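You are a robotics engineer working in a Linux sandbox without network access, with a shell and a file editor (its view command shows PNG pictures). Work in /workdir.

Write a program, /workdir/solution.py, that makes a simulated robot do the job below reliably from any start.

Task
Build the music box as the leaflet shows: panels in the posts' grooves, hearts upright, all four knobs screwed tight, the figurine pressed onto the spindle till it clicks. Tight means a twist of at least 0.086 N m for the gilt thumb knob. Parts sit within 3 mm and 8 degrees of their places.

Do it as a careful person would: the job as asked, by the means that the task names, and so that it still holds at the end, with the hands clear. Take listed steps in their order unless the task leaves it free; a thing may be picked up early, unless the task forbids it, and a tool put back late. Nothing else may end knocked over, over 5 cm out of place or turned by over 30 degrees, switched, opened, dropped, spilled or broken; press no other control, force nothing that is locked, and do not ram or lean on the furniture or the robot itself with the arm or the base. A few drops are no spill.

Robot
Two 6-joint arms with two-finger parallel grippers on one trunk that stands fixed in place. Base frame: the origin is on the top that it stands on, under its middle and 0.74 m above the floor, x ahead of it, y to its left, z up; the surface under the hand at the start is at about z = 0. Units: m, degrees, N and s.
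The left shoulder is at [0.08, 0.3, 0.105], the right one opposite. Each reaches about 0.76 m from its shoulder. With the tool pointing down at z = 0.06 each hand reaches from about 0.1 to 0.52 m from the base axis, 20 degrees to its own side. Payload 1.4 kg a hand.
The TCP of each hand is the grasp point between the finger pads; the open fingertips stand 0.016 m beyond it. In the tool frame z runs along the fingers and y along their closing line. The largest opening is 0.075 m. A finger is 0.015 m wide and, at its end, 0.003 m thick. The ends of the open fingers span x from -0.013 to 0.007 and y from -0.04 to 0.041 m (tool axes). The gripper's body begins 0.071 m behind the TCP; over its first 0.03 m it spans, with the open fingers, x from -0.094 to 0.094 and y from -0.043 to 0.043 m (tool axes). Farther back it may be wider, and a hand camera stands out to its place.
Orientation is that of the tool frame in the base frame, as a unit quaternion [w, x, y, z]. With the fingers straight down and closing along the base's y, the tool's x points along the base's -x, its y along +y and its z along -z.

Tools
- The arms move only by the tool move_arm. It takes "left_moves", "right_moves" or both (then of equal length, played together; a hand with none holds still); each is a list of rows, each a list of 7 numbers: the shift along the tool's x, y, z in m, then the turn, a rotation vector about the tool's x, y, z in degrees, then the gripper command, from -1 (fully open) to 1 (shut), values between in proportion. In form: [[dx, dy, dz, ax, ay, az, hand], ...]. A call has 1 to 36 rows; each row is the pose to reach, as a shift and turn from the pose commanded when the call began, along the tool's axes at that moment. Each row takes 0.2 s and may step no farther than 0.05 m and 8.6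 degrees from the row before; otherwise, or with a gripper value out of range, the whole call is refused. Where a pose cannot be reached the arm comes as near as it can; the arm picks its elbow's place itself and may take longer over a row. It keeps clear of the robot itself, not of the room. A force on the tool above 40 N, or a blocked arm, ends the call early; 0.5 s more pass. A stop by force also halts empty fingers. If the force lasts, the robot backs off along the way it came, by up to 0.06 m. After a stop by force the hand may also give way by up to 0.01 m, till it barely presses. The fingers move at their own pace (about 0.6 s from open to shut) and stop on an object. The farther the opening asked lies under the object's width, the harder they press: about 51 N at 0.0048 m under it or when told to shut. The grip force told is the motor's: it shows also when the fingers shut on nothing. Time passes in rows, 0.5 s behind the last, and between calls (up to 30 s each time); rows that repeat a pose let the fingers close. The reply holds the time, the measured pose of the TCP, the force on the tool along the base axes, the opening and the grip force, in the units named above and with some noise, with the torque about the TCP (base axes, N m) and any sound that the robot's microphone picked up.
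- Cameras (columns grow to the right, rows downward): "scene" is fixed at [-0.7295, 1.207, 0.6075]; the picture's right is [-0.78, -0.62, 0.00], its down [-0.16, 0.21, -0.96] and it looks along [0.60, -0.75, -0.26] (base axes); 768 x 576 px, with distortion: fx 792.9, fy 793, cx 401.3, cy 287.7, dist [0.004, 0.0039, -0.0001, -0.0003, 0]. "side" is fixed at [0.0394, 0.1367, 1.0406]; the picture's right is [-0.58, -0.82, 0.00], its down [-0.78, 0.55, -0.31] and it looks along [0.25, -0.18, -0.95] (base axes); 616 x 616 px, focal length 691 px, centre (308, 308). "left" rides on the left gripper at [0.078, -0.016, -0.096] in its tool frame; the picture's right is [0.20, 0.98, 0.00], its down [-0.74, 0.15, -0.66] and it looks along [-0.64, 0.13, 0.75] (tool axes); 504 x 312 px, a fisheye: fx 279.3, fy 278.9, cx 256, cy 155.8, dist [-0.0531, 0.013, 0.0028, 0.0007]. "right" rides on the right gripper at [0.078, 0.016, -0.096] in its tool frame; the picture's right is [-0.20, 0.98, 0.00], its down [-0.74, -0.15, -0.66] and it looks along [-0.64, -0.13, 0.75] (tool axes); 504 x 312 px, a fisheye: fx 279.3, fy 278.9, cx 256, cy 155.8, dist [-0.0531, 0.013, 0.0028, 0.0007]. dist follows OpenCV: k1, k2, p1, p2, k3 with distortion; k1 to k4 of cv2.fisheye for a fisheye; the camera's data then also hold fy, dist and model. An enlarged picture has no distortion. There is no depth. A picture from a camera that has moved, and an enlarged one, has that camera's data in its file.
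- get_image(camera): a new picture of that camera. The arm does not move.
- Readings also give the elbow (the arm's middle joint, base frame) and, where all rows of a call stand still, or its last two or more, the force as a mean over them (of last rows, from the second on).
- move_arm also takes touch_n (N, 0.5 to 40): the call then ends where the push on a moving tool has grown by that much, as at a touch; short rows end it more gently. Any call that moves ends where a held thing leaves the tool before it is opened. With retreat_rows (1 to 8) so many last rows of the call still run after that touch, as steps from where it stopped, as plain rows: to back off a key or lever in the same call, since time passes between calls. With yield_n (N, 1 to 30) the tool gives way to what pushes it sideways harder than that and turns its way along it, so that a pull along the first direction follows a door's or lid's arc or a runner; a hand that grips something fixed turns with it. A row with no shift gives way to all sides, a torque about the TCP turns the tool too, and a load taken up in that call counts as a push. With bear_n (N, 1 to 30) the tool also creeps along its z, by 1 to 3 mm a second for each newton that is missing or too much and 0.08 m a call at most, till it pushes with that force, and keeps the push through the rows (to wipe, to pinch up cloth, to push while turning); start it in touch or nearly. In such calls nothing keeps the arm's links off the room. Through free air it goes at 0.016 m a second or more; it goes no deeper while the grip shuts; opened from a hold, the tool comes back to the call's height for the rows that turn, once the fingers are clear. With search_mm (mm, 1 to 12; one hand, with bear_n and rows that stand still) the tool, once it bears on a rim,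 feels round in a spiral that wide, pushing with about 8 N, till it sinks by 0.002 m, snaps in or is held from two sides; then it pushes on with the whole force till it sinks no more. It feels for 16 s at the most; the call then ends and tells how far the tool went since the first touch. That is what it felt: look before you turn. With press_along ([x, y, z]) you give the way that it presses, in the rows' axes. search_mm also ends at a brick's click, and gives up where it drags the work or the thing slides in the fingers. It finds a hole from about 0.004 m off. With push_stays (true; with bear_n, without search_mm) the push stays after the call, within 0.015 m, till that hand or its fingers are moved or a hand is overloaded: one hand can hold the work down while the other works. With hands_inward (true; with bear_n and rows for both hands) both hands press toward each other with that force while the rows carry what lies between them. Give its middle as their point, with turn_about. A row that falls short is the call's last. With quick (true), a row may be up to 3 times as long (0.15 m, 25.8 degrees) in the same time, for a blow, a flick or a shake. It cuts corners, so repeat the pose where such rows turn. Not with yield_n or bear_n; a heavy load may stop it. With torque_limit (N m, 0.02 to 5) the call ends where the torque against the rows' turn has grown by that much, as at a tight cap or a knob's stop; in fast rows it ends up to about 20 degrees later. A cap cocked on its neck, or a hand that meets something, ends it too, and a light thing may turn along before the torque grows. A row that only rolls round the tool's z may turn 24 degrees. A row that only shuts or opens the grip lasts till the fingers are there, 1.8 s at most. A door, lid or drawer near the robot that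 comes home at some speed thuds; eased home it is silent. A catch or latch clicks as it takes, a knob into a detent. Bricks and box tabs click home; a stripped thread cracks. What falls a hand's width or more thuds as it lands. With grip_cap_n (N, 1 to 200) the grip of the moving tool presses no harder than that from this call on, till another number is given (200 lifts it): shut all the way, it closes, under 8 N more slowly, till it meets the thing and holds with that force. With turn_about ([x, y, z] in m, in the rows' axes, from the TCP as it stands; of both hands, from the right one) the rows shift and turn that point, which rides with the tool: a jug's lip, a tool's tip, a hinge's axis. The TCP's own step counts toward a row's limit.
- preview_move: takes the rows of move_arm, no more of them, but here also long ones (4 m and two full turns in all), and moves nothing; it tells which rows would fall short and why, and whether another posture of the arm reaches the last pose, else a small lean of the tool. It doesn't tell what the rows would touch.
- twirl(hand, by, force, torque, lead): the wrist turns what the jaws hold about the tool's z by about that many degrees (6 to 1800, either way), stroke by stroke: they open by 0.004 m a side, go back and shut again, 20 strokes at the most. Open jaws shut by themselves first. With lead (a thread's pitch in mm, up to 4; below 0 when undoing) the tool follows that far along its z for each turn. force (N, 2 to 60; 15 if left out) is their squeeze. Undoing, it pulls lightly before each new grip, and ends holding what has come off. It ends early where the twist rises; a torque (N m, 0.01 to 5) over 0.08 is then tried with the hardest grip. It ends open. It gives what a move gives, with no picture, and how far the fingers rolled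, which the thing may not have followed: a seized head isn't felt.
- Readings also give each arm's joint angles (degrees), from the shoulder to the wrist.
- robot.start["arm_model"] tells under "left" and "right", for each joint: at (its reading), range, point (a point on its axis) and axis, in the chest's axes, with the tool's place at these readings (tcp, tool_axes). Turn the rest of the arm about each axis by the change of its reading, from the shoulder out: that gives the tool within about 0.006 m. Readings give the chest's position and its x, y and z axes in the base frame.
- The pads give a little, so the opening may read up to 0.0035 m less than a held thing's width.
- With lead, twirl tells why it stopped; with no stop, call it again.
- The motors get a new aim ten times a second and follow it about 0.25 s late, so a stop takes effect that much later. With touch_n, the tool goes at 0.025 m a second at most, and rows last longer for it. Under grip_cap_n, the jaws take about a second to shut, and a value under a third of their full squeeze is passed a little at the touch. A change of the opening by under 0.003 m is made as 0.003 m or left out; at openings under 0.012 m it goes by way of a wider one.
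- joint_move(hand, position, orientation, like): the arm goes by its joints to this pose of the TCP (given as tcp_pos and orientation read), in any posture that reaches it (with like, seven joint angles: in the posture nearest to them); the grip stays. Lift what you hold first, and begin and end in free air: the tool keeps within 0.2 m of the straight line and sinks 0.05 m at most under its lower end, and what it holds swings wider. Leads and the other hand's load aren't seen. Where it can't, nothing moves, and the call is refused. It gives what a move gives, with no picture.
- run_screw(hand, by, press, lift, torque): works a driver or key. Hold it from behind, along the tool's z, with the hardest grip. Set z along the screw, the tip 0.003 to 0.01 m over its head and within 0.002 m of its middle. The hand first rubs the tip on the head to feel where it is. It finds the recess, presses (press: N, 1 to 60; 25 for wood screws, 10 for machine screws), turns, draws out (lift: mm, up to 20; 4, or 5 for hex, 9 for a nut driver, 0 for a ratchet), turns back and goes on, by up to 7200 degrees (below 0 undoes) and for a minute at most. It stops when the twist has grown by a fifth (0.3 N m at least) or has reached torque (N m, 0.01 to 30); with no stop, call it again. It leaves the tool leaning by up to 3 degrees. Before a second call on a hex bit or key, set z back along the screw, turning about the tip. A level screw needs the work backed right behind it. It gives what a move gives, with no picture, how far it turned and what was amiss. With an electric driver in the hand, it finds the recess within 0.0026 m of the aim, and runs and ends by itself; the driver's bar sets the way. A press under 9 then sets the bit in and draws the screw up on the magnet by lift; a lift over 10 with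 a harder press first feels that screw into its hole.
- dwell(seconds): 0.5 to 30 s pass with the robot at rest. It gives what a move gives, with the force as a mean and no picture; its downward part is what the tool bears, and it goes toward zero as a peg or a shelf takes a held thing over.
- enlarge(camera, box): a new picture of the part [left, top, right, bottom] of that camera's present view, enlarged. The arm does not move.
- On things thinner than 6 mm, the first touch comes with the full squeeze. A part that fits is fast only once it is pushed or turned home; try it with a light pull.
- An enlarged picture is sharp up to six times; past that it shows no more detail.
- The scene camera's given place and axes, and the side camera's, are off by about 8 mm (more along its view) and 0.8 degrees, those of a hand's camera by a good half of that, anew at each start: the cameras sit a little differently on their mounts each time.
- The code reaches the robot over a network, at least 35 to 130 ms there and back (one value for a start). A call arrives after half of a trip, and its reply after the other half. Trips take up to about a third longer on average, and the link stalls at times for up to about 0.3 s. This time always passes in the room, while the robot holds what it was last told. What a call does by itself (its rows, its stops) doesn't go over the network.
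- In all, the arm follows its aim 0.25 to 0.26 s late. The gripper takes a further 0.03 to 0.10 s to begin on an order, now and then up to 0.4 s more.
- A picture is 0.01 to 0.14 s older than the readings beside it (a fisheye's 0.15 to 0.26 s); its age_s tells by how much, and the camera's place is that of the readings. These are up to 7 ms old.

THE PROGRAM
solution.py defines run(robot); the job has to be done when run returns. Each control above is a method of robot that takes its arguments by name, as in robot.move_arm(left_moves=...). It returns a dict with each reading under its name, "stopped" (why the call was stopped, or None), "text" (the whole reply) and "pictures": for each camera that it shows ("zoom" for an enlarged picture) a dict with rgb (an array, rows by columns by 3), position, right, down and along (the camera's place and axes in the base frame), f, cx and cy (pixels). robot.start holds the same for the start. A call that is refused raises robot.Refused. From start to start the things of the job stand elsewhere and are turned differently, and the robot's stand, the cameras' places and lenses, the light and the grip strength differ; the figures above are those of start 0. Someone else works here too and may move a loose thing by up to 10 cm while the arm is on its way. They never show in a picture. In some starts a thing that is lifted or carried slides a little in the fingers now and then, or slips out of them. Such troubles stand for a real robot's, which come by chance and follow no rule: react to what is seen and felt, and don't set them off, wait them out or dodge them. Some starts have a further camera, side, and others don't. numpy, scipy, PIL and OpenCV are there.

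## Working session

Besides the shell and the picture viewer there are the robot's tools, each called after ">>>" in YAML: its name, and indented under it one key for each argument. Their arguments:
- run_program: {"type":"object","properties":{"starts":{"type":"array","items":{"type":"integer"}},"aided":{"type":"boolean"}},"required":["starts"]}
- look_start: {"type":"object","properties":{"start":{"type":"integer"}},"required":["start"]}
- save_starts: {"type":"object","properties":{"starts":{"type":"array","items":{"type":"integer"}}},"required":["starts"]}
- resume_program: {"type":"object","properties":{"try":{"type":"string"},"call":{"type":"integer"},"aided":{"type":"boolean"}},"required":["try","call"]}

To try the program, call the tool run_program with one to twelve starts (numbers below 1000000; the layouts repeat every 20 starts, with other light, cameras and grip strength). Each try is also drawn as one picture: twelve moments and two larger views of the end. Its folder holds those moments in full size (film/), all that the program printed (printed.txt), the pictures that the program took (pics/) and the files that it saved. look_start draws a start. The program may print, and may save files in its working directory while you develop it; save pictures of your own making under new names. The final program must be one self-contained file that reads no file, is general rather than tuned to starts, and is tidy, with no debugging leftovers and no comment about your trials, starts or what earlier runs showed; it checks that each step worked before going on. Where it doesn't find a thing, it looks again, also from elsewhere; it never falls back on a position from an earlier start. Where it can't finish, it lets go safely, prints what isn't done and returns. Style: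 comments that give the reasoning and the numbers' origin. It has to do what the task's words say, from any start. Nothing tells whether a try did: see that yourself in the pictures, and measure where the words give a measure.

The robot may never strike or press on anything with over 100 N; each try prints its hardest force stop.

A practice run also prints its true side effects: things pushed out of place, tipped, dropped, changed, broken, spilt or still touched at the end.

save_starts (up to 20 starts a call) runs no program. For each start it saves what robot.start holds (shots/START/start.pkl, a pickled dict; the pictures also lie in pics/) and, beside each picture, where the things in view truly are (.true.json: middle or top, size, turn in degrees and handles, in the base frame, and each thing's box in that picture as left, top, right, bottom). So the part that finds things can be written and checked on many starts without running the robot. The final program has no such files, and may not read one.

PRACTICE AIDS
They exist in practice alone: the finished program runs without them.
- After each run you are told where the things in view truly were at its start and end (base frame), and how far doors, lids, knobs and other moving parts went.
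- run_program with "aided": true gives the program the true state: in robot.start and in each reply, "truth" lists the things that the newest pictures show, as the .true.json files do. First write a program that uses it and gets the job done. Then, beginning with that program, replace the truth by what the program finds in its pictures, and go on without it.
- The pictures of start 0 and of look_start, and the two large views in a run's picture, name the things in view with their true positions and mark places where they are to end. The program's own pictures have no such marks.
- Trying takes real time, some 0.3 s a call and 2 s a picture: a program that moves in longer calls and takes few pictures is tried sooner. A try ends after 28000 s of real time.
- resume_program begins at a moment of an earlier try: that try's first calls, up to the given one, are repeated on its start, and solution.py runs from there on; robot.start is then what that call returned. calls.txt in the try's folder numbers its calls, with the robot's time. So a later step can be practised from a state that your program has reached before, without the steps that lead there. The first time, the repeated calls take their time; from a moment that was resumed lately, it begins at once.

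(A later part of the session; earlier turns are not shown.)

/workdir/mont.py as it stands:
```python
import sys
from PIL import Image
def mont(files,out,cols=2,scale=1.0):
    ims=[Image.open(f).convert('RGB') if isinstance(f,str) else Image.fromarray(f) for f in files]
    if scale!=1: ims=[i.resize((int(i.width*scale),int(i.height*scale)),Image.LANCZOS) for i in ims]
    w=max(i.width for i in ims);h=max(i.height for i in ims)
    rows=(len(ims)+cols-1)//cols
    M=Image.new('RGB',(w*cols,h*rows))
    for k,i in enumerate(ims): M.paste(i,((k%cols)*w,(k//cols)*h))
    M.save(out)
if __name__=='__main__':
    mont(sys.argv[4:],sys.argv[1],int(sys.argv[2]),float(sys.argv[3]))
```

View /workdir/v/a.png

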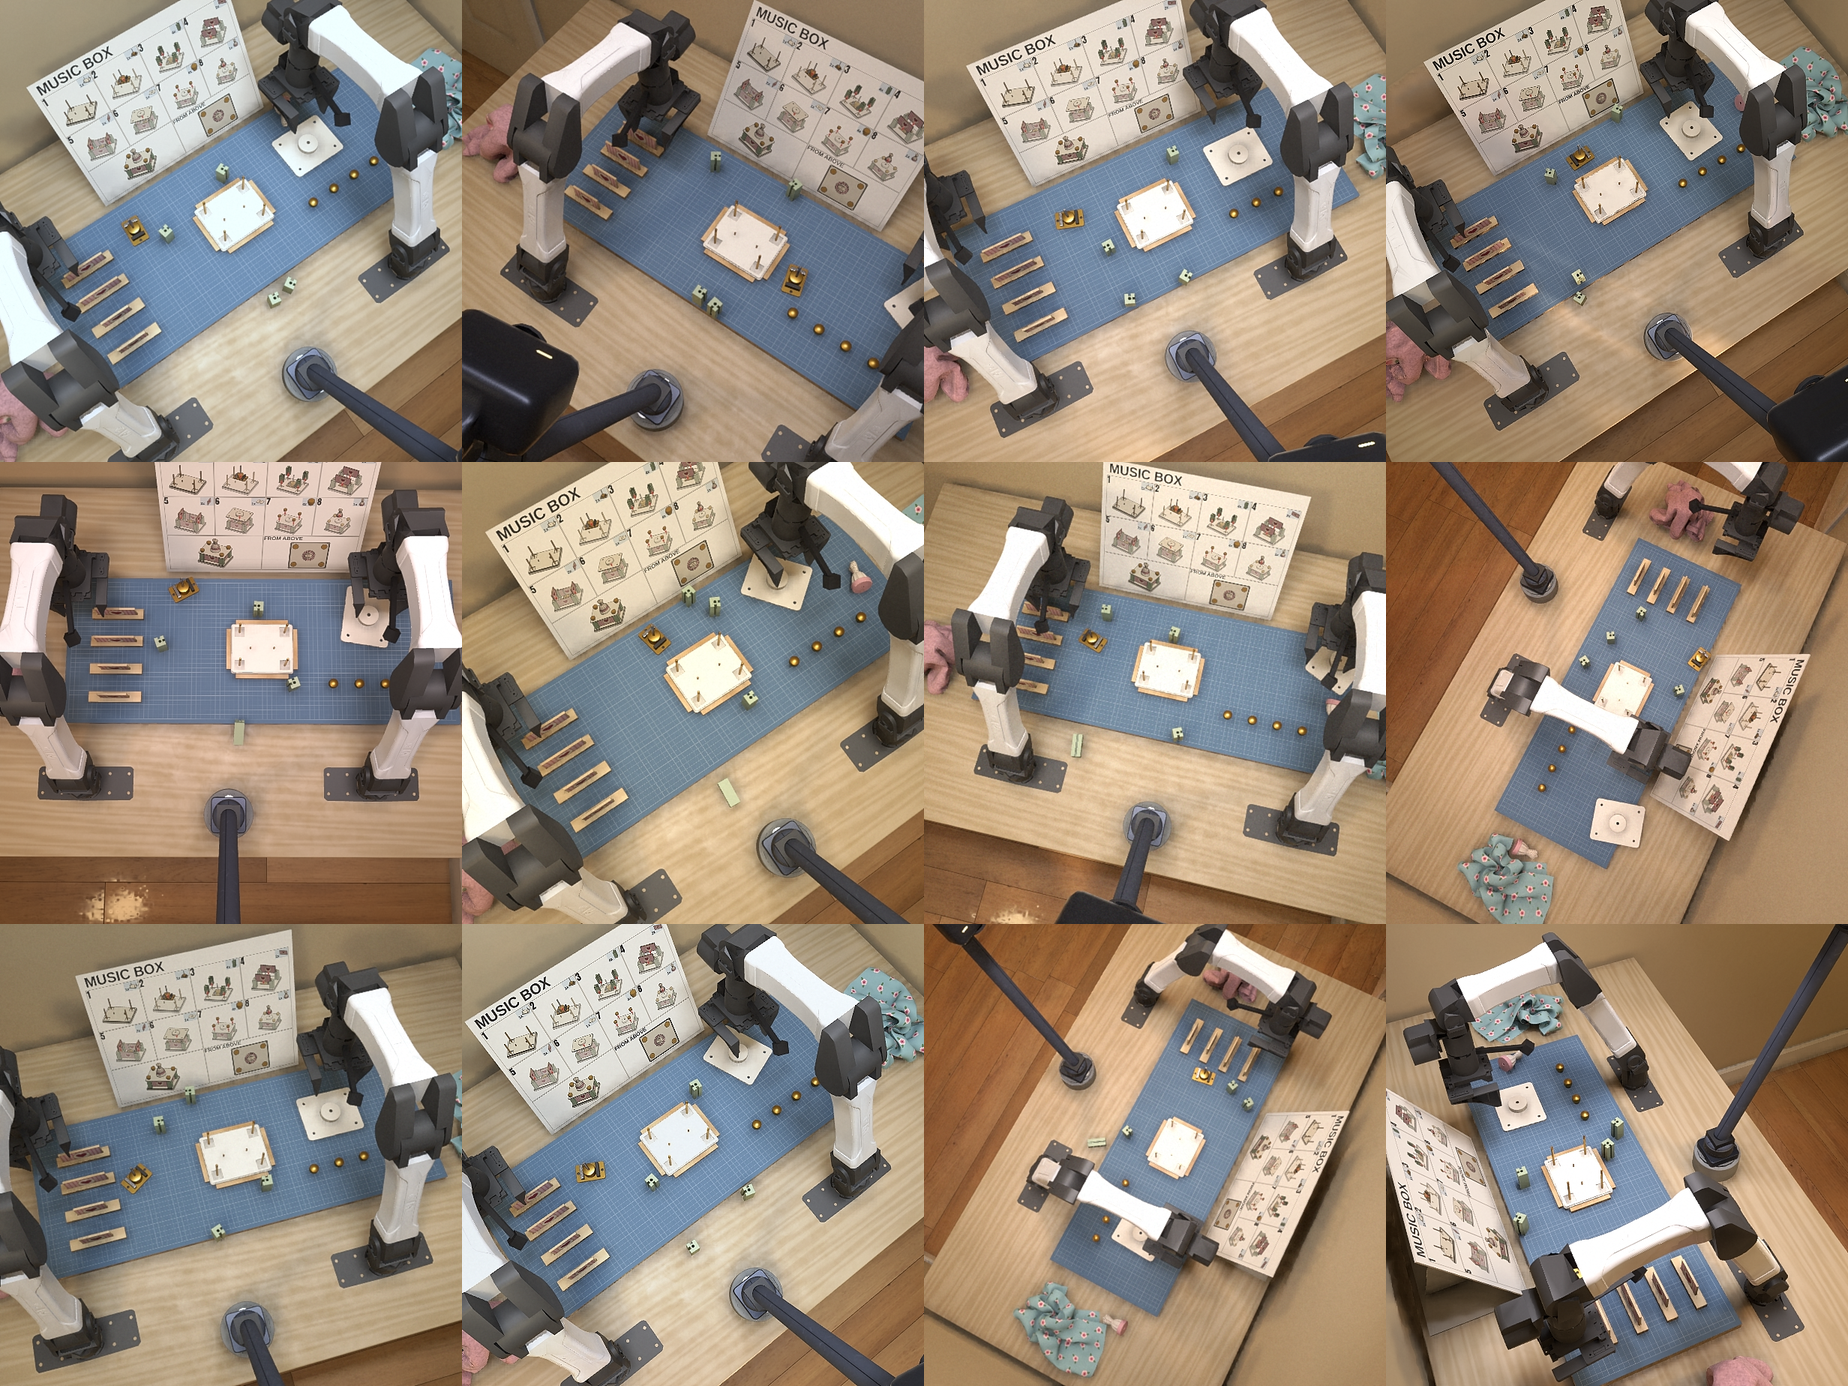

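View /workdir/v/b.png

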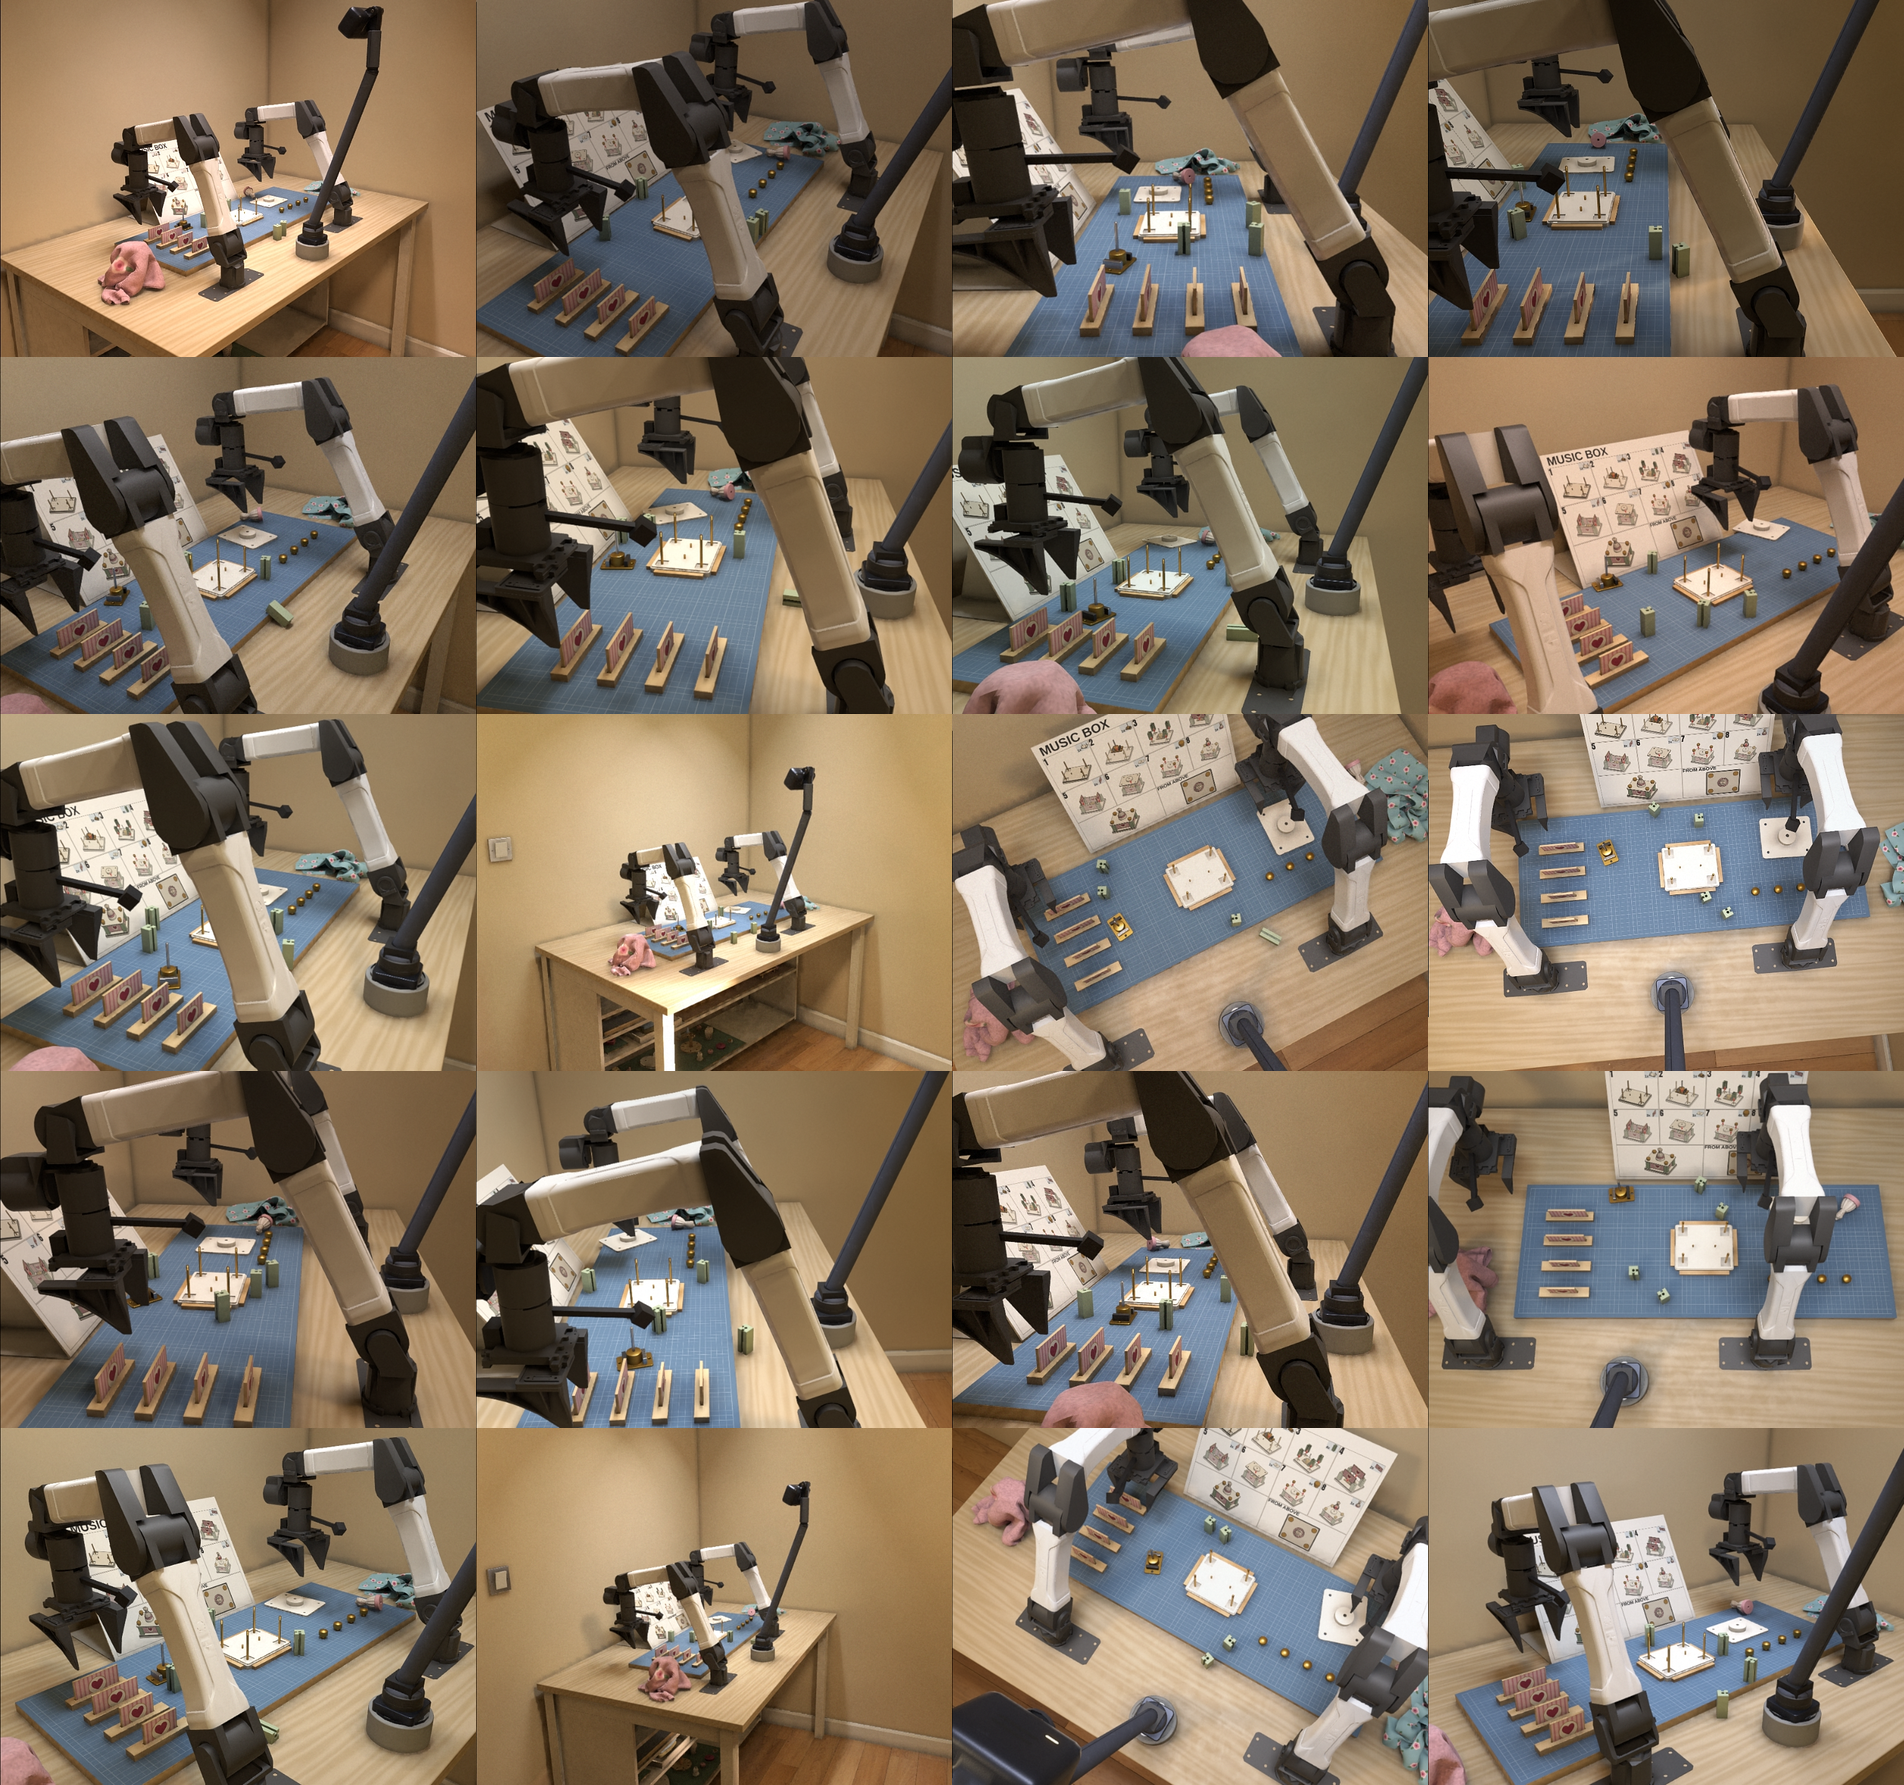

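```bash
cd /workdir; cat > kin0.py <<'EOF'
import numpy as np, pickle
from scipy.spatial.transform import Rotation as Rot
np.set_printoptions(precision=4,suppress=True,linewidth=160)
for s in (0,1,5,9):
    st=pickle.load(open(f'shots/{s}/start.pkl','rb'))
    for h in ('left','right'):
        m=st['arm_model'][h]
        idx=[0,1,3,4,5,6]
        at=np.radians(m['at'])[idx];P=np.array(m['point'])[idx];A=np.array(m['axis'])[idx]
        # bring to the zero configuration (j6 at 90)
        q=np.radians([0,0,0,0,90,0])
        T=np.eye(4);Ps=[];As=[]
        for i in range(6):
            Ps.append(T[:3,:3]@P[i]+T[:3,3]);As.append(T[:3,:3]@A[i])
            R=Rot.from_rotvec(A[i]/np.linalg.norm(A[i])*(q[i]-at[i])).as_matrix()
            M=np.eye(4);M[:3,:3]=R;M[:3,3]=P[i]-R@P[i];T=T@M
        if s in (0,5):
            print(s,h);print(np.hstack([Ps,As]));print(T[:3,:3]@m['tcp']+T[:3,3]);print(T[:3,:3]@np.array(m['tool_axes']).T)
        c=st['pictures'][h]
        w,x,y,z=st[h+'_orientation'];R=Rot.from_quat([x,y,z,w]).as_matrix()
        print(s,h,R.T@(c['position']-st[h+'_tcp_pos']),R.T@c['right'],R.T@c['along'],c['f'],c['fy'],c['cx'],c['cy'],c['dist'])
EOF
python3 kin0.py
```

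```text
0 left
[[ 0.06    0.3    -0.0409  0.      0.     -1.    ]
 [ 0.08    0.3     0.     -0.      1.      0.    ]
 [ 0.0799  0.3     0.2641 -0.      1.      0.    ]
 [ 0.02    0.2999  0.509  -0.      1.      0.    ]
 [-0.0196  0.2999  0.583  -1.     -0.     -0.0001]
 [ 0.02    0.3     0.6184  0.0001 -0.     -1.    ]]
[0.0639 0.3    0.7493]
[[ 1.     -0.0001 -0.0001]
 [ 0.0001  1.      0.    ]
 [ 0.0001 -0.0001  1.    ]]
0 left [ 0.0785 -0.0169 -0.0967] [ 0.2039  0.979  -0.0005] [-0.6426  0.1342  0.7544] 279.3 278.9 256.0 155.8 [-0.0531  0.013   0.0028  0.0007]
0 right
[[ 0.06   -0.3    -0.0409  0.      0.      1.    ]
 [ 0.08   -0.2999  0.     -0.0001  1.      0.    ]
 [ 0.08   -0.3     0.2641 -0.0001  1.     -0.    ]
 [ 0.02   -0.3     0.5091 -0.0001  1.     -0.    ]
 [-0.0195 -0.3     0.583   1.      0.0001  0.0002]
 [ 0.02   -0.3     0.6184 -0.0002  0.      1.    ]]
[ 0.0639 -0.3     0.7494]
[[ 1.     -0.0001 -0.0002]
 [ 0.0002  1.      0.    ]
 [ 0.0002  0.      1.    ]]
0 right [ 0.0787  0.0166 -0.0962] [-0.2015  0.9796 -0.0013] [-0.6429 -0.1312  0.7546] 279.3 278.9 256.0 155.8 [-0.0531  0.013   0.0028  0.0007]
1 left [ 0.0789 -0.016  -0.0971] [0.2008 0.9796 0.0025] [-0.6433  0.1301  0.7545] 279.3 278.9 256.0 155.8 [-0.0531  0.013   0.0028  0.0007]
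1 right [ 0.0776  0.0167 -0.0961] [-0.2032  0.9792  0.0012] [-0.6423 -0.1342  0.7546] 279.3 278.9 256.0 155.8 [-0.0531  0.013   0.0028  0.0007]
5 left
[[ 0.06    0.3    -0.0409  0.      0.     -1.    ]
 [ 0.08    0.2999  0.      0.0001  1.      0.    ]
 [ 0.08    0.3     0.2641  0.0001  1.     -0.    ]
 [ 0.0201  0.2999  0.509   0.0001  1.      0.    ]
 [-0.0195  0.3     0.583  -1.      0.0001  0.0001]
 [ 0.0201  0.3     0.6183 -0.0001 -0.0001 -1.    ]]
[0.064  0.3    0.7494]
[[ 1.      0.      0.0001]
 [-0.0001  1.      0.0001]
 [-0.     -0.0001  1.    ]]
5 left [ 0.0774 -0.0164 -0.0966] [ 0.2039  0.979  -0.0016] [-0.6415  0.1349  0.7552] 279.3 278.9 256.0 155.8 [-0.0531  0.013   0.0028  0.0007]
5 right
[[ 0.06   -0.3    -0.0409  0.      0.      1.    ]
 [ 0.08   -0.3     0.      0.0001  1.      0.    ]
 [ 0.08   -0.2999  0.264   0.0001  1.      0.    ]
 [ 0.0199 -0.2999  0.509   0.0001  1.      0.    ]
 [-0.0195 -0.2999  0.583   1.     -0.0001  0.    ]
 [ 0.0199 -0.2999  0.6183  0.0001 -0.0001  1.    ]]
[ 0.0639 -0.3     0.7493]
[[ 1.      0.0001  0.0001]
 [-0.0001  1.     -0.0001]
 [ 0.      0.      1.    ]]
5 right [ 0.0789  0.0158 -0.0963] [-0.2021  0.9793 -0.0003] [-0.6411 -0.1323  0.7559] 279.3 278.9 256.0 155.8 [-0.0531  0.013   0.0028  0.0007]
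9 left [ 0.0785 -0.0167 -0.0968] [ 0.2004  0.9798 -0.0012] [-0.6428  0.1323  0.7544] 279.3 278.9 256.0 155.8 [-0.0531  0.013   0.0028  0.0007]
9 right [ 0.0783  0.0172 -0.096 ] [-0.204   0.979  -0.0002] [-0.6438 -0.134   0.7534] 279.3 278.9 256.0 155.8 [-0.0531  0.013   0.0028  0.0007]
```

```bash
cd /workdir; cat > solution.py <<'EOF'
import time, os, pickle
import numpy as np
def run(robot):
    print(os.cpu_count(), os.getcwd())
    def call(name,**k):
        t=time.time(); r=getattr(robot,name)(**k); print('>>',name,k if len(str(k))<200 else '', 'real',round(time.time()-t,2), list(r.get('pictures',{})), [x for x in r if x not in robot.start]); print(r['text'][:1500]); return r
    call('preview_move',right_moves=[[0,0.1,0,0,0,0,-1],[0,0.1,-0.1,0,0,0,-1]])
    call('move_arm',right_moves=[[0,0.03*i,0,0,0,0,-1] for i in range(1,7)])
    call('move_arm',right_moves=[[0.03,0.0,0,0,0,0,0]])
    call('get_image',camera='right')
    r=call('enlarge',camera='right',box=[126,0,378,156])
    print({k:v for k,v in r['pictures']['zoom'].items() if k!='rgb'})
    r=call('enlarge',camera='right',box=[0,0,504,312])
    print({k:v for k,v in r['pictures']['zoom'].items() if k!='rgb'})
    r=call('enlarge',camera='right',box=[200,80,300,180])
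    print({k:v for k,v in r['pictures']['zoom'].items() if k!='rgb'})
    call('dwell',seconds=0.5)
    call('joint_move',hand='right',position=[0.33,-0.1,0.14],orientation=[0,0,1,0])
    call('move_arm',right_moves=[[0.0,0.0,0,0,0,0,1]])
    r=call('enlarge',camera='right',box=[176,80,336,180])
    t=time.time(); a=np.random.rand(500,500); 
    for i in range(20): a=a@a/250
    print(time.time()-t)
EOF
```

```text
(no output)
```

>>> run_program:
  starts: [0]

```text
start 0: the program ran to its end; ended at 6 s after 11 calls; force stops 0; side effects: none; picture: runs/003_start0/film.png
truly, at the start (base frame, m): musical movement middle [0.437, 0.118, 0.054], turned 177.0 degrees; grooved corner post middle [0.384, 0.07, 0.043], turned -78.0 degrees; grooved corner post middle [0.429, -0.099, 0.043], turned -157.0 degrees; grooved corner post middle [0.158, -0.073, 0.025], turned -150.0 degrees; grooved corner post middle [0.152, -0.03, 0.025], turned -102.0 degrees; long striped panel middle [0.42, 0.24, 0.041], turned -90.0 degrees; long striped panel middle [0.36, 0.24, 0.041], turned -90.0 degrees; short striped panel middle [0.3, 0.24, 0.041], turned -90.0 degrees; short striped panel middle [0.24, 0.24, 0.041], turned -90.0 degrees; music box deck middle [0.385, -0.295, 0.027], turned -90.0 degrees; gilt thumb knob middle [0.27, -0.22, 0.028], turned -90.0 degrees; gilt thumb knob middle [0.27, -0.275, 0.028], turned -90.0 degrees; gilt thumb knob middle [0.27, -0.33, 0.028], turned -90.0 degrees; gilt thumb knob middle [0.27, -0.385, 0.028], turned -90.0 degrees; turntable figurine middle [0.476, -0.295, 0.034], turned 154.0 degrees; pink baby t-shirt middle [0.268, 0.476, 0.034], its own corners (two of the hem, then the upper outer ends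) [[0.22, 0.437, 0.002], [0.251, 0.454, 0.002], [0.348, 0.425, 0.006], [0.231, 0.566, 0.001]], the middle of its top edge [0.348, 0.519, 0.008], 23% lying open
truly, at the end (base frame, m): musical movement middle [0.437, 0.118, 0.054], turned 177.0 degrees; grooved corner post middle [0.384, 0.07, 0.043], turned -78.0 degrees; grooved corner post middle [0.429, -0.099, 0.043], turned -157.0 degrees; grooved corner post middle [0.158, -0.073, 0.025], turned -150.0 degrees; grooved corner post middle [0.152, -0.03, 0.025], turned -102.0 degrees; long striped panel middle [0.42, 0.24, 0.041], turned -90.0 degrees; long striped panel middle [0.36, 0.24, 0.041], turned -90.0 degrees; short striped panel middle [0.3, 0.24, 0.041], turned -90.0 degrees; short striped panel middle [0.24, 0.24, 0.041], turned -90.0 degrees; music box deck middle [0.385, -0.295, 0.027], turned -90.0 degrees; gilt thumb knob middle [0.27, -0.22, 0.028], turned -90.0 degrees; gilt thumb knob middle [0.27, -0.275, 0.028], turned -90.0 degrees; gilt thumb knob middle [0.27, -0.33, 0.028], turned -90.0 degrees; gilt thumb knob middle [0.27, -0.385, 0.028], turned -90.0 degrees; turntable figurine middle [0.476, -0.295, 0.034], turned 154.0 degrees; music box plinth middle [0.345, -0.07, 0.055], turned -90.0 degrees
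 0.298, 0.3441]
right_tcp_pos: [0.3702, -0.1171, 0.1198]
right_orientation: [-0.018, 0.0, 1.0, 0.002]
right_ft_force: [6.9, 3.1, 2.8]
right_mean force: [6.71, 2.63, 2.62]
right_ft_torque: [-0.02, 0.05, 0.01]
right_gripper_width: 0.0381
right_gripper_force: 0.0
right_joint angles: [26.8, 30.8, 0.0, 66.9, 84.1, 88.8, 26.8]
right_elbow: [0.198, -0.2299, 0.3319]
chest position: [-0.0, 0.0001, 0.1051]
chest axes: [[1.0, 0.0, 0.0], [0.0, 1.0, 0.0], [0.0, 0.0, 1.0]]
>> joint_move {'hand': 'right', 'position': [0.33, -0.1, 0.14], 'orientation': [0, 0, 1, 0]} real 0.62 [] []
t: 5.1
left_tcp_pos: [0.3946, 0.293, 0.1174]
left_orientation: [-0.01, -0.002, 1.0, -0.007]
left_ft_force: [-0.2, -0.5, 0.0]
left_ft_torque: [0.0, 0.01, -0.01]
left_gripper_width: 0.0749
left_gripper_force: 0.0
left_joint angles: [0.7, 25.0, 0.0, 76.0, 80.2, 89.1, 0.8]
left_elbow: [0.1912, 0.298, 0.3441]
right_tcp_pos: [0.332, -0.0985, 0.139]
right_orientation: [-0.005, -0.01, 1.0, 0.006]
right_ft_force: [4.5, 2.7, 3.5]
right_ft_torque: [-0.01, -0.06, 0.04]
right_gripper_width: 0.0381
right_gripper_force: 0.0
right_joint angles: [32.2, 23.7, 0.0, 72.8, 83.7, 89.1, 31.1]
right_elbow: [0.167, -0.233, 0.3471]
chest position: [-0.0, 0.0001, 0.1051]
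chest axes: [[1.0, 0.0, 0.0], [0.0, 1.0, 0.0], [0.0, 0.0, 1.0]]
>> move_arm {'right_moves': [[0.0, 0.0, 0, 0, 0, 0, 1]]} real 0.93 [] ['left_mean force', 'right_mean force', "right joints allow a turn about the tool's z of"]
t: 6.2
left_tcp_pos: [0.3946, 0.293, 0.1174]
left_orientation: [-0.01, -0.002, 1.0, -0.007]
left_ft_force: [-0.1, -1.3, 0.4]
left_mean force: [0.01, -0.09, 0.29]
left_ft_torque: [0.03, 0.0, -0.02]
left_gripper_width: 0.0749
left_gripper_force: 0.2
left_joint angles: [0.7, 25.0, 0.0, 76.0, 80.2, 89.1, 0.8]
left_elbow: [0.1912, 0.298, 0.3441]
right_tcp_pos: [0.3311, -0.0989, 0.1383]
right_orientation: [-0.005, -0.005, 1.0, 0.002]
right_ft_force: [3.1, 2.1, 1.8]
right_mean force: [3.66, 1.85, 1.32]
right_ft_torque: [0.01, 0.04, 0.07]
right_gripper_width: 0.0
right_gripper_force: 39.6
right_joint angles: [32.4, 23.6, 0.0, 73.1, 83.7, 89.5, 31.9]
right_elbow: [0.166, -0.2329, 0.3469]
right joints allow a turn about the tool's z of: [80.0, -160.0]
chest position: [-0.0, 0.0001, 0.1051]
chest axes: [[1.0, 0.0, 0.0], [0.0, 1.0, 0.0], [0.0, 0.0, 1.0]]
>> enlarge {'camera': 'right', 'box': [176, 80, 336, 180]} real 0.53 ['zoom'] ['2.96 times; it has an f, cx and cy of its own']
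2.96 times; it has an f, cx and cy of its own
0.07991456985473633
```

```bash
cd /workdir; grep -v "^left_\|^chest\|elbow" runs/003_start0/printed.txt | head -60 | cut -c1-330; ls runs/003_start0/pics; cat runs/003_start0/calls.txt; P=runs/003_start0/pics; python3 mont.py v/a.png 3 1 $(ls $P/*.png | grep -v 000_)
```

```text
2 /workdir/runs/003_start0
>> preview_move {'right_moves': [[0, 0.1, 0, 0, 0, 0, -1], [0, 0.1, -0.1, 0, 0, 0, -1]]} real 0.15 [] ['right hand would fall short']
right hand would fall short: row 2 (row 2: joint 4 at its end (1 is at the shoulder); short by 0.081 m and 0.0 degrees; no clear posture reaches the last pose from here; it does with the tool turned by [21.0, -21.0, -1.0] degrees about the base axes)
>> move_arm {'right_moves': [[0, 0.03, 0, 0, 0, 0, -1], [0, 0.06, 0, 0, 0, 0, -1], [0, 0.09, 0, 0, 0, 0, -1], [0, 0.12, 0, 0, 0, 0, -1], [0, 0.15, 0, 0, 0, 0, -1], [0, 0.18, 0, 0, 0, 0, -1]]} real 1.19 [] ["right joints allow a turn about the tool's z of"]
t: 1.9
right_tcp_pos: [0.4001, -0.1167, 0.1254]
right_orientation: [0.002, -0.01, 1.0, 0.011]
right_ft_force: [-7.3, -2.7, -3.2]
right_ft_torque: [-0.02, -0.05, 0.11]
right_gripper_width: 0.0749
right_gripper_force: 0.1
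right_joint angles: [25.2, 35.9, 0.0, 57.1, 86.2, 88.9, 24.1]
right joints allow a turn about the tool's z of: [90.0, -10.0]
>> move_arm {'right_moves': [[0.03, 0.0, 0, 0, 0, 0, 0]]} real 0.53 [] ["right joints allow a turn about the tool's z of"]
t: 2.7
right_tcp_pos: [0.3679, -0.1194, 0.1158]
right_orientation: [-0.031, -0.002, 0.999, -0.004]
right_ft_force: [5.6, 2.8, 1.7]
right_ft_torque: [-0.03, 0.03, 0.07]
right_gripper_width: 0.0381
right_gripper_force: 0.0
right_joint angles: [26.7, 31.7, 0.0, 66.8, 85.0, 88.8, 26.5]
right joints allow a turn about the tool's z of: [90.0, -150.0]
>> get_image {'camera': 'right'} real 0.75 ['right'] ['taken']
taken
>> enlarge {'camera': 'right', 'box': [126, 0, 378, 156]} real 0.49 ['zoom'] ['1.59 times; it has an f, cx and cy of its own']
1.59 times; it has an f, cx and cy of its own
{'position': array([ 0.2943, -0.1012,  0.2194]), 'right': array([ 0.1997,  0.9798, -0.0062]), 'down': array([ 0.7653, -0.1521,  0.6254]), 'along': array([ 0.6118, -0.1296, -0.7803]), 'f': 442.7, 'cx': 261.5, 'cy': 408.6, 'age_s': 0.212}
>> enlarge {'camera': 'right', 'box': [0, 0, 504, 312]} real 0.45 ['zoom'] ['0.53 times; it has an f, cx and cy of its own']
0.53 times; it has an f, cx and cy of its own
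{'position': array([ 0.295 , -0.101 ,  0.2191]), 'right': array([ 0.2006,  0.9797, -0.0043]), 'down': array([ 0.7637, -0.1536,  0.6271]), 'along': array([ 0.6137, -0.1291, -0.779 ]), 'f': 149.0, 'cx': 260.9, 'cy': 251.5, 'age_s': 0.221}
>> enlarge {'camera': 'right', 'box': [200, 80, 300, 180]} real 0.48 ['zoom'] ['4.83 times; it has an f, cx and cy of its own']
4.83 times; it has an f, cx and cy of its own
{'position': array([ 0.2952, -0.1009,  0.219 ]), 'right': array([ 0.2009,  0.9796, -0.0033]), 'down': array([ 0.7627, -0.1543,  0.6281]), 'along': array([ 0.6148, -0.1287, -0.7782]), 'f': 1349.9, 'cx': 282.8, 'cy': 384.1, 'age_s': 0.197}
>> dwell {'seconds': 0.5} real 0.72 [] ['left_mean force', 'right_mean force']
t: 4.2
right_tcp_pos: [0.3702, -0.1171, 0.1198]
right_orientation: [-0.018, 0.0, 1.0, 0.002]
right_ft_force: [6.9, 3.1, 2.8]
right_mean force: [6.71, 2.63, 2.62]
right_ft_torque: [-0.02, 0.05, 0.01]
right_gripper_width: 0.0381
right_gripper_force: 0.0
right_joint angles: [26.8, 30.8, 0.0, 66.9, 84.1, 88.8, 26.8]
>> joint_move {'hand': 'right', 'position': [0.33, -0.1, 0.14], 'orientation': [0, 0, 1, 0]} real 0.62 [] []
t: 5.1
right_tcp_pos: [0.332, -0.0985, 0.139]
right_orientation: [-0.005, -0.01, 1.0, 0.006]
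right_ft_force: [4.5, 2.7, 3.5]
right_ft_torque: [-0.01, -0.06, 0.04]
right_gripper_width: 0.0381
right_gripper_force: 0.0
right_joint angles: [32.2, 23.7, 0.0, 72.8, 83.7, 89.1, 31.1]
>> move_arm {'right_moves': [[0.0, 0.0, 0, 0, 0, 0, 1]]} real 0.93 [] ['left_mean force', 'right_mean force', "right joints allow a turn about the tool's z of"]
t: 6.2
right_tcp_pos: [0.3311, -0.0989, 0.1383]
right_orientation: [-0.005, -0.005, 1.0, 0.002]
right_ft_force: [3.1, 2.1, 1.8]
right_mean force: [3.66, 1.85, 1.32]
right_ft_torque: [0.01, 0.04, 0.07]
000_left.json
000_left.png
000_right.json
000_right.png
000_scene.json
000_scene.png
000_side.json
000_side.png
004_right.json
004_right.png
005_zoom.json
005_zoom.png
006_zoom.json
006_zoom.png
007_zoom.json
007_zoom.png
012_zoom.json
012_zoom.png
1 0.1 s preview_move
2 1.9 s move_arm
3 2.7 s move_arm
4 2.8 s get_image
5 2.9 s enlarge
6 3.0 s enlarge
7 3.1 s enlarge
8 4.2 s dwell
9 5.1 s joint_move
10 6.2 s move_arm
11 6.3 s enlarge
```

View /workdir/v/a.png

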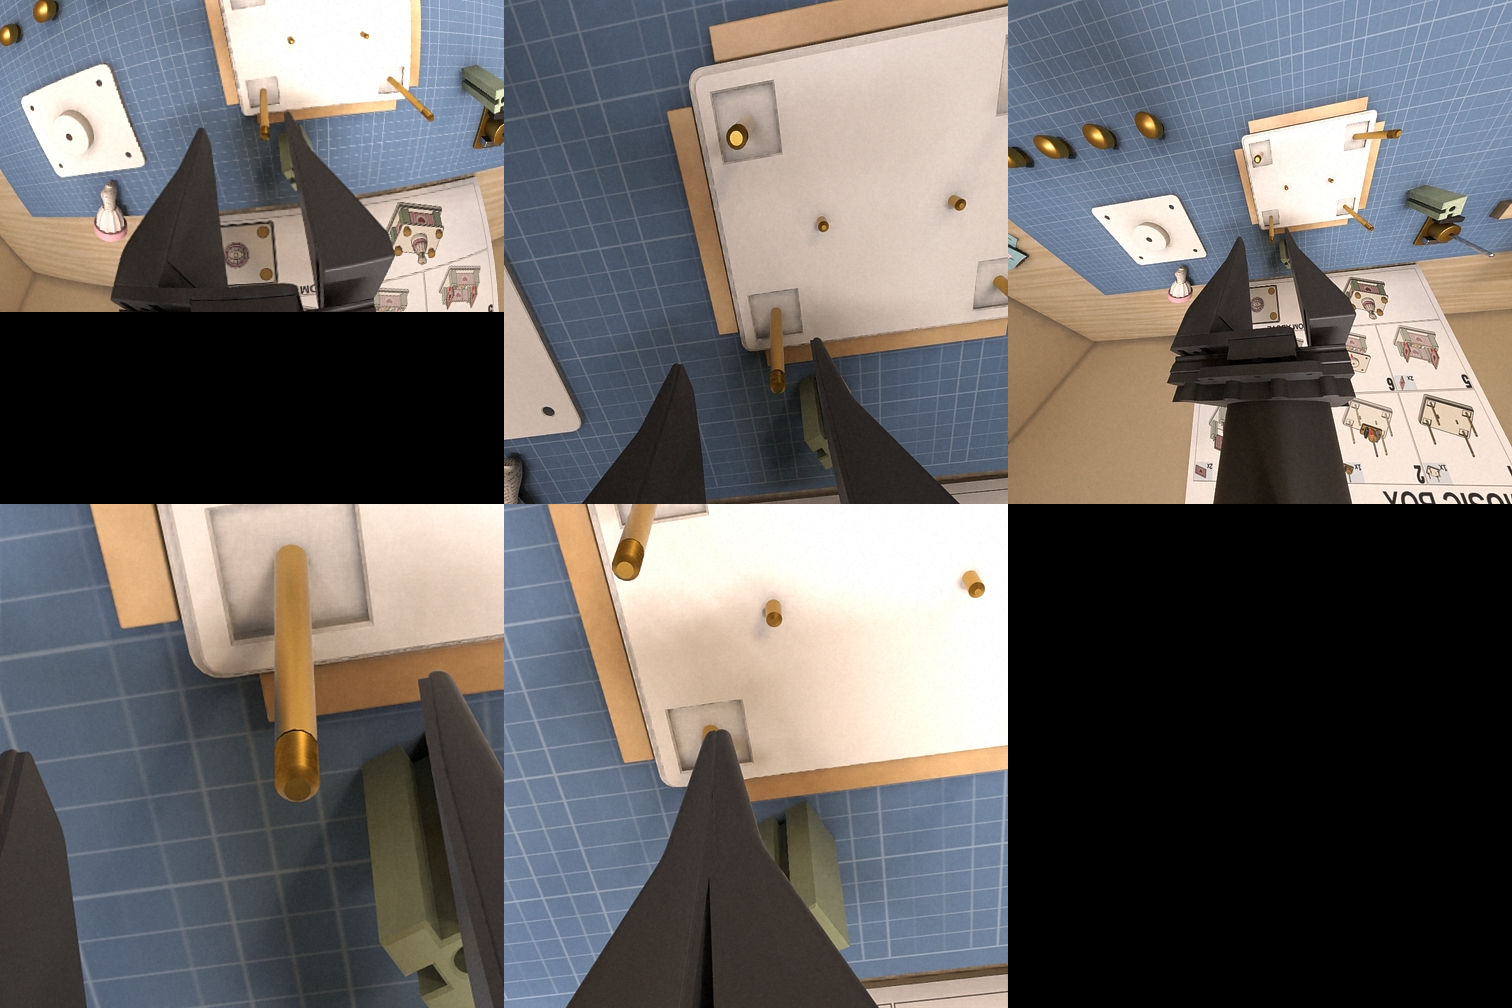

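```bash
cd /workdir; mkdir -p dev; cat > dev/k.py <<'EOF'
import numpy as np, cv2
np.set_printoptions(precision=4,suppress=True,linewidth=170)
def rot(v): return cv2.Rodrigues(np.asarray(v,float).reshape(3))[0]
def rvec(R):
    from scipy.spatial.transform import Rotation
    return Rotation.from_matrix(R).as_rotvec()
def Rx(a): return rot([a,0,0])
def Ry(a): return rot([0,a,0])
def Rz(a): return rot([0,0,a])
def pose(R=np.eye(3),p=(0,0,0)):
    T=np.eye(4);T[:3,:3]=R;T[:3,3]=p;return T
def inv(T): return pose(T[:3,:3].T,-T[:3,:3].T@T[:3,3])
D=np.pi/180
SIGN={'left':-1,'right':1}
LO=np.array([-148,-88,2,-88,2,-118.]);HI=np.array([173,118,175,88,178,118.])
def fk(h,q,all=False):
    s=SIGN[h];q=np.asarray(q)*D
    T1=pose(Rz(s*q[0]),[0.06,-0.3*s,0.105])
    T2=T1@pose(Ry(q[1]),[0.02,0,0]);T3=T2@pose(Ry(q[2]),[0,0,0.264]);T4=T3@pose(Ry(q[3]),[-0.06,0,0.245])
    T5=T4@pose(Rx(s*(q[4]-np.pi/2)),[0,0,0.074]);T6=T5@pose(Rz(s*q[5]));T=T6@pose(p=[0.044,0,0.1663])
    return [T1,T2,T3,T4,T5,T6,T] if all else T
def ik(h,T):
    s=SIGN[h];R=T[:3,:3];W=T[:3,3]-R@[0.044,0,0.1663]-[0.06,-0.3*s,0.105]
    a=np.arctan2(W[1],W[0]);M=Rz(-a)@R
    ph=np.arcsin(-M[1,2]);th=np.arctan2(M[0,2],M[2,2]);ps=np.arctan2(M[1,0],M[1,1])
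    x=np.hypot(W[0],W[1])-0.02-0.074*np.sin(th);z=W[2]-0.074*np.cos(th)
    L1=0.264;L2=np.hypot(0.06,0.245);b=np.arctan2(0.06,0.245)
    c=(x*x+z*z-L1*L1-L2*L2)/(2*L1*L2)
    if abs(c)>1: return None
    e=np.arccos(c);q2=np.arctan2(x,z)-np.arctan2(L2*np.sin(e),L1+L2*np.cos(e));q3=e+b
    q4=(th-q2-q3+np.pi)%(2*np.pi)-np.pi
    return np.array([s*a,q2,q3,q4,np.pi/2+s*ph,s*ps])/D
def margin(q): return -99 if q is None else min((q-LO).min(),(HI-q).min(),q[2]-14-5)
DOWN=np.diag([-1.,1,-1])
def reading(r,h):
    from scipy.spatial.transform import Rotation
    w,x,y,z=r[h+'_orientation'];return pose(Rotation.from_quat([x,y,z,w]).as_matrix(),r[h+'_tcp_pos'])
def joints(r,h): return np.array(r[h+'_joint angles'])[[0,1,3,4,5,6]]
def quat(R):
    from scipy.spatial.transform import Rotation
    x,y,z,w=Rotation.from_matrix(R).as_quat();return [float(w),float(x),float(y),float(z)]
def campose(c): return pose(np.array([c['right'],c['down'],c['along']]).T,c['position'])
if __name__=='__main__':
    import pickle
    st=pickle.load(open('/workdir/shots/0/start.pkl','rb'))
    for h in SIGN: print(fk(h,joints(st,h))-reading(st,h),ik(h,reading(st,h)),joints(st,h))
    for z in (0.03,0.10,0.135,0.16):
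        print('z',z,'rows yaw rel. radial 0/60/100; cols r; min outward tilt with margin 4')
        for yaw in (0,60,100):
            out=[]
            for r in np.arange(0.1,0.62,0.04):
                ok=[t for t in sorted(range(-40,80,5),key=abs) if margin(ik('right',pose(Ry(-t*D)@Rz(yaw*D)@DOWN,[0.06+r,-0.3,z])))>4]
                out.append('%.2f:%3s'%(r,ok[0] if ok else '-'))
            print(' '.join(out))
EOF
python3 dev/k.py
cat > solution.py <<'EOF'
import sys,pickle,time; sys.path.insert(0,'/workdir/dev')
from k import *
def run(robot):
    cmd={};log=[]
    def go(h,T,g=-1,hold=0,v=0.04):
        q0=ik(h,cmd[h]);q1=ik(h,T)
        n=int(max(1,np.ceil(max(np.linalg.norm(T[:3,3]-cmd[h][:3,3])*1.2/v,np.linalg.norm(rvec(cmd[h][:3,:3].T@T[:3,:3]))/D/6,abs(q1-q0).max()/6))))
        rows=[]
        for i in range(1,n+1):
            M=inv(cmd[h])@fk(h,q0+(q1-q0)*i/n);rows.append([*map(float,M[:3,3]),*map(float,rvec(M[:3,:3])/D),g])
        rows+=[rows[-1]]*hold
        r=robot.move_arm(**{h+'_moves':rows[:36]});cmd[h]=T
        if r['stopped']: print('STOP',r['stopped'])
        return r
    def err(h,r):
        M=reading(r,h);return 't%.1f'%r['t'],np.round((M[:3,3]-cmd[h][:3,3])*1000,1),np.round(joints(r,h)-ik(h,cmd[h]),1)
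    rng=np.random.default_rng(1)
    for h in ('right','left'):
        s=SIGN[h]
        home=pose(DOWN,[0.33,-0.3*s,0.14]);r=robot.joint_move(hand=h,position=list(home[:3,3]),orientation=quat(DOWN));cmd[h]=home
        k=0
        while k<24:
            p=np.array([rng.uniform(0.22,0.40),-s*rng.uniform(-0.05,0.36),rng.uniform(0.14,0.17)])
            az=np.arctan2(p[1]+0.3*s,p[0]-0.06)
            T=pose(Rz(az)@Ry(-rng.uniform(-10,35)*D)@Rx(rng.uniform(-20,20)*D)@Rz(rng.uniform(-90,90)*D)@DOWN,p)
            if margin(ik(h,T))<4: continue
            q0=ik(h,cmd[h]);q1=ik(h,T)
            if min(fk(h,q0+(q1-q0)*u)[2,3] for u in np.linspace(0,1,10))<0.135: continue
            k+=1
            r=go(h,T)
            if k<4: print(h,'go',*err(h,r))
            for j in range(5 if k<4 else 2):
                r=robot.dwell(seconds=0.5)
                if k<4: print('   ',*err(h,r))
            z=robot.enlarge(camera=h,box=[96,0,416,200])['pictures']['zoom']
            log.append((h,cmd[h].copy(),{a:b for a,b in r.items()},z))
        # small steps
        r=go(h,pose(Rz(s*30*D)@Ry(-8*D)@DOWN,[0.33,-0.12*s,0.14]));r=robot.dwell(seconds=2);print('base',*err(h,r))
        for d in ([1,0,0],[1,0,0],[1,0,0],[-1,0,0],[-1,0,0],[-1,0,0],[0,1,0],[0,1,0],[0,1,0],[0,-1,0],[0,-1,0],[0,-1,0],[0,0,1],[0,0,1],[0,0,1],[0,0,-1],[0,0,-1],[0,0,-1]):
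            T=cmd[h].copy();T[:3,3]+=np.array(d)*0.001
            r0=go(h,T);r=robot.dwell(seconds=1.0)
            if h=='right': print(d,*err(h,r0)[:2],*err(h,r))
            z=robot.enlarge(camera=h,box=[96,0,416,200])['pictures']['zoom']
            log.append((h,cmd[h].copy(),{a:b for a,b in r.items()},z))
        go(h,pose(Rz(-s*40*D)@Ry(-8*D)@DOWN,[0.26,-0.45*s,0.16]))
    pickle.dump(log,open('log.pkl','wb'))
EOF
```

```text
[[ 0.      0.0004 -0.0011 -0.0001]
 [ 0.0004  0.      0.0003  0.0003]
 [ 0.0011  0.0003  0.     -0.0003]
 [ 0.      0.      0.      0.    ]] [ 0.6294 24.9753 75.9583 80.2018 89.1831  0.8505] [ 0.6 25.  76.  80.2 89.2  0.8]
[[-0.     -0.0004  0.0004  0.0002]
 [-0.0004  0.     -0.     -0.    ]
 [-0.0004 -0.     -0.      0.0001]
 [ 0.      0.      0.      0.    ]] [ 0.7026 25.8824 73.7549 81.3841 89.2979  0.9255] [ 0.7 25.9 73.7 81.4 89.3  0.9]
z 0.03 rows yaw rel. radial 0/60/100; cols r; min outward tilt with margin 4
0.10:  0 0.14:  0 0.18:  0 0.22:  0 0.26:  0 0.30:  0 0.34:  0 0.38:  0 0.42:  0 0.46:  5 0.50: 10 0.54: 20 0.58: 30
0.10:  0 0.14:  0 0.18:  0 0.22:  0 0.26:  0 0.30:  0 0.34:  0 0.38:  0 0.42:  0 0.46:  0 0.50:  5 0.54: 15 0.58: 25
0.10:  0 0.14:  0 0.18:  0 0.22:  0 0.26:  0 0.30:  0 0.34:  0 0.38:  0 0.42:  0 0.46:  0 0.50:  0 0.54: 10 0.58: 20
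z 0.1 rows yaw rel. radial 0/60/100; cols r; min outward tilt with margin 4
0.10:  0 0.14:  0 0.18:  0 0.22:  0 0.26:  0 0.30:  0 0.34:  0 0.38:  0 0.42:  5 0.46: 10 0.50: 20 0.54: 25 0.58: 35
0.10:  0 0.14:  0 0.18:  0 0.22:  0 0.26:  0 0.30:  0 0.34:  0 0.38:  0 0.42:  5 0.46: 10 0.50: 15 0.54: 20 0.58: 30
0.10:  0 0.14:  0 0.18:  0 0.22:  0 0.26:  0 0.30:  0 0.34:  0 0.38:  0 0.42:  0 0.46:  5 0.50: 10 0.54: 15 0.58: 25
z 0.135 rows yaw rel. radial 0/60/100; cols r; min outward tilt with margin 4
0.10:  5 0.14:  0 0.18:  0 0.22:  0 0.26:  0 0.30:  0 0.34:  0 0.38:  5 0.42: 10 0.46: 15 0.50: 25 0.54: 30 0.58: 40
0.10: 10 0.14:  0 0.18:  0 0.22:  0 0.26:  0 0.30:  0 0.34:  0 0.38:  5 0.42: 10 0.46: 15 0.50: 20 0.54: 25 0.58: 35
0.10:  - 0.14:  5 0.18:  0 0.22:  0 0.26:  0 0.30:  0 0.34:  0 0.38:  0 0.42:  5 0.46: 10 0.50: 15 0.54: 20 0.58: 30
z 0.16 rows yaw rel. radial 0/60/100; cols r; min outward tilt with margin 4
0.10: 20 0.14:  5 0.18:  5 0.22:  0 0.26:  0 0.30:  5 0.34:  5 0.38: 10 0.42: 15 0.46: 20 0.50: 25 0.54: 35 0.58: 40
0.10:  - 0.14: 10 0.18:  5 0.22:  0 0.26:  0 0.30:  5 0.34:  5 0.38: 10 0.42: 10 0.46: 15 0.50: 20 0.54: 30 0.58: 40
0.10:  - 0.14: 15 0.18:  5 0.22:  5 0.26:  0 0.30:  0 0.34:  5 0.38:  5 0.42: 10 0.46: 10 0.50: 15 0.54: 25 0.58: 30
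```

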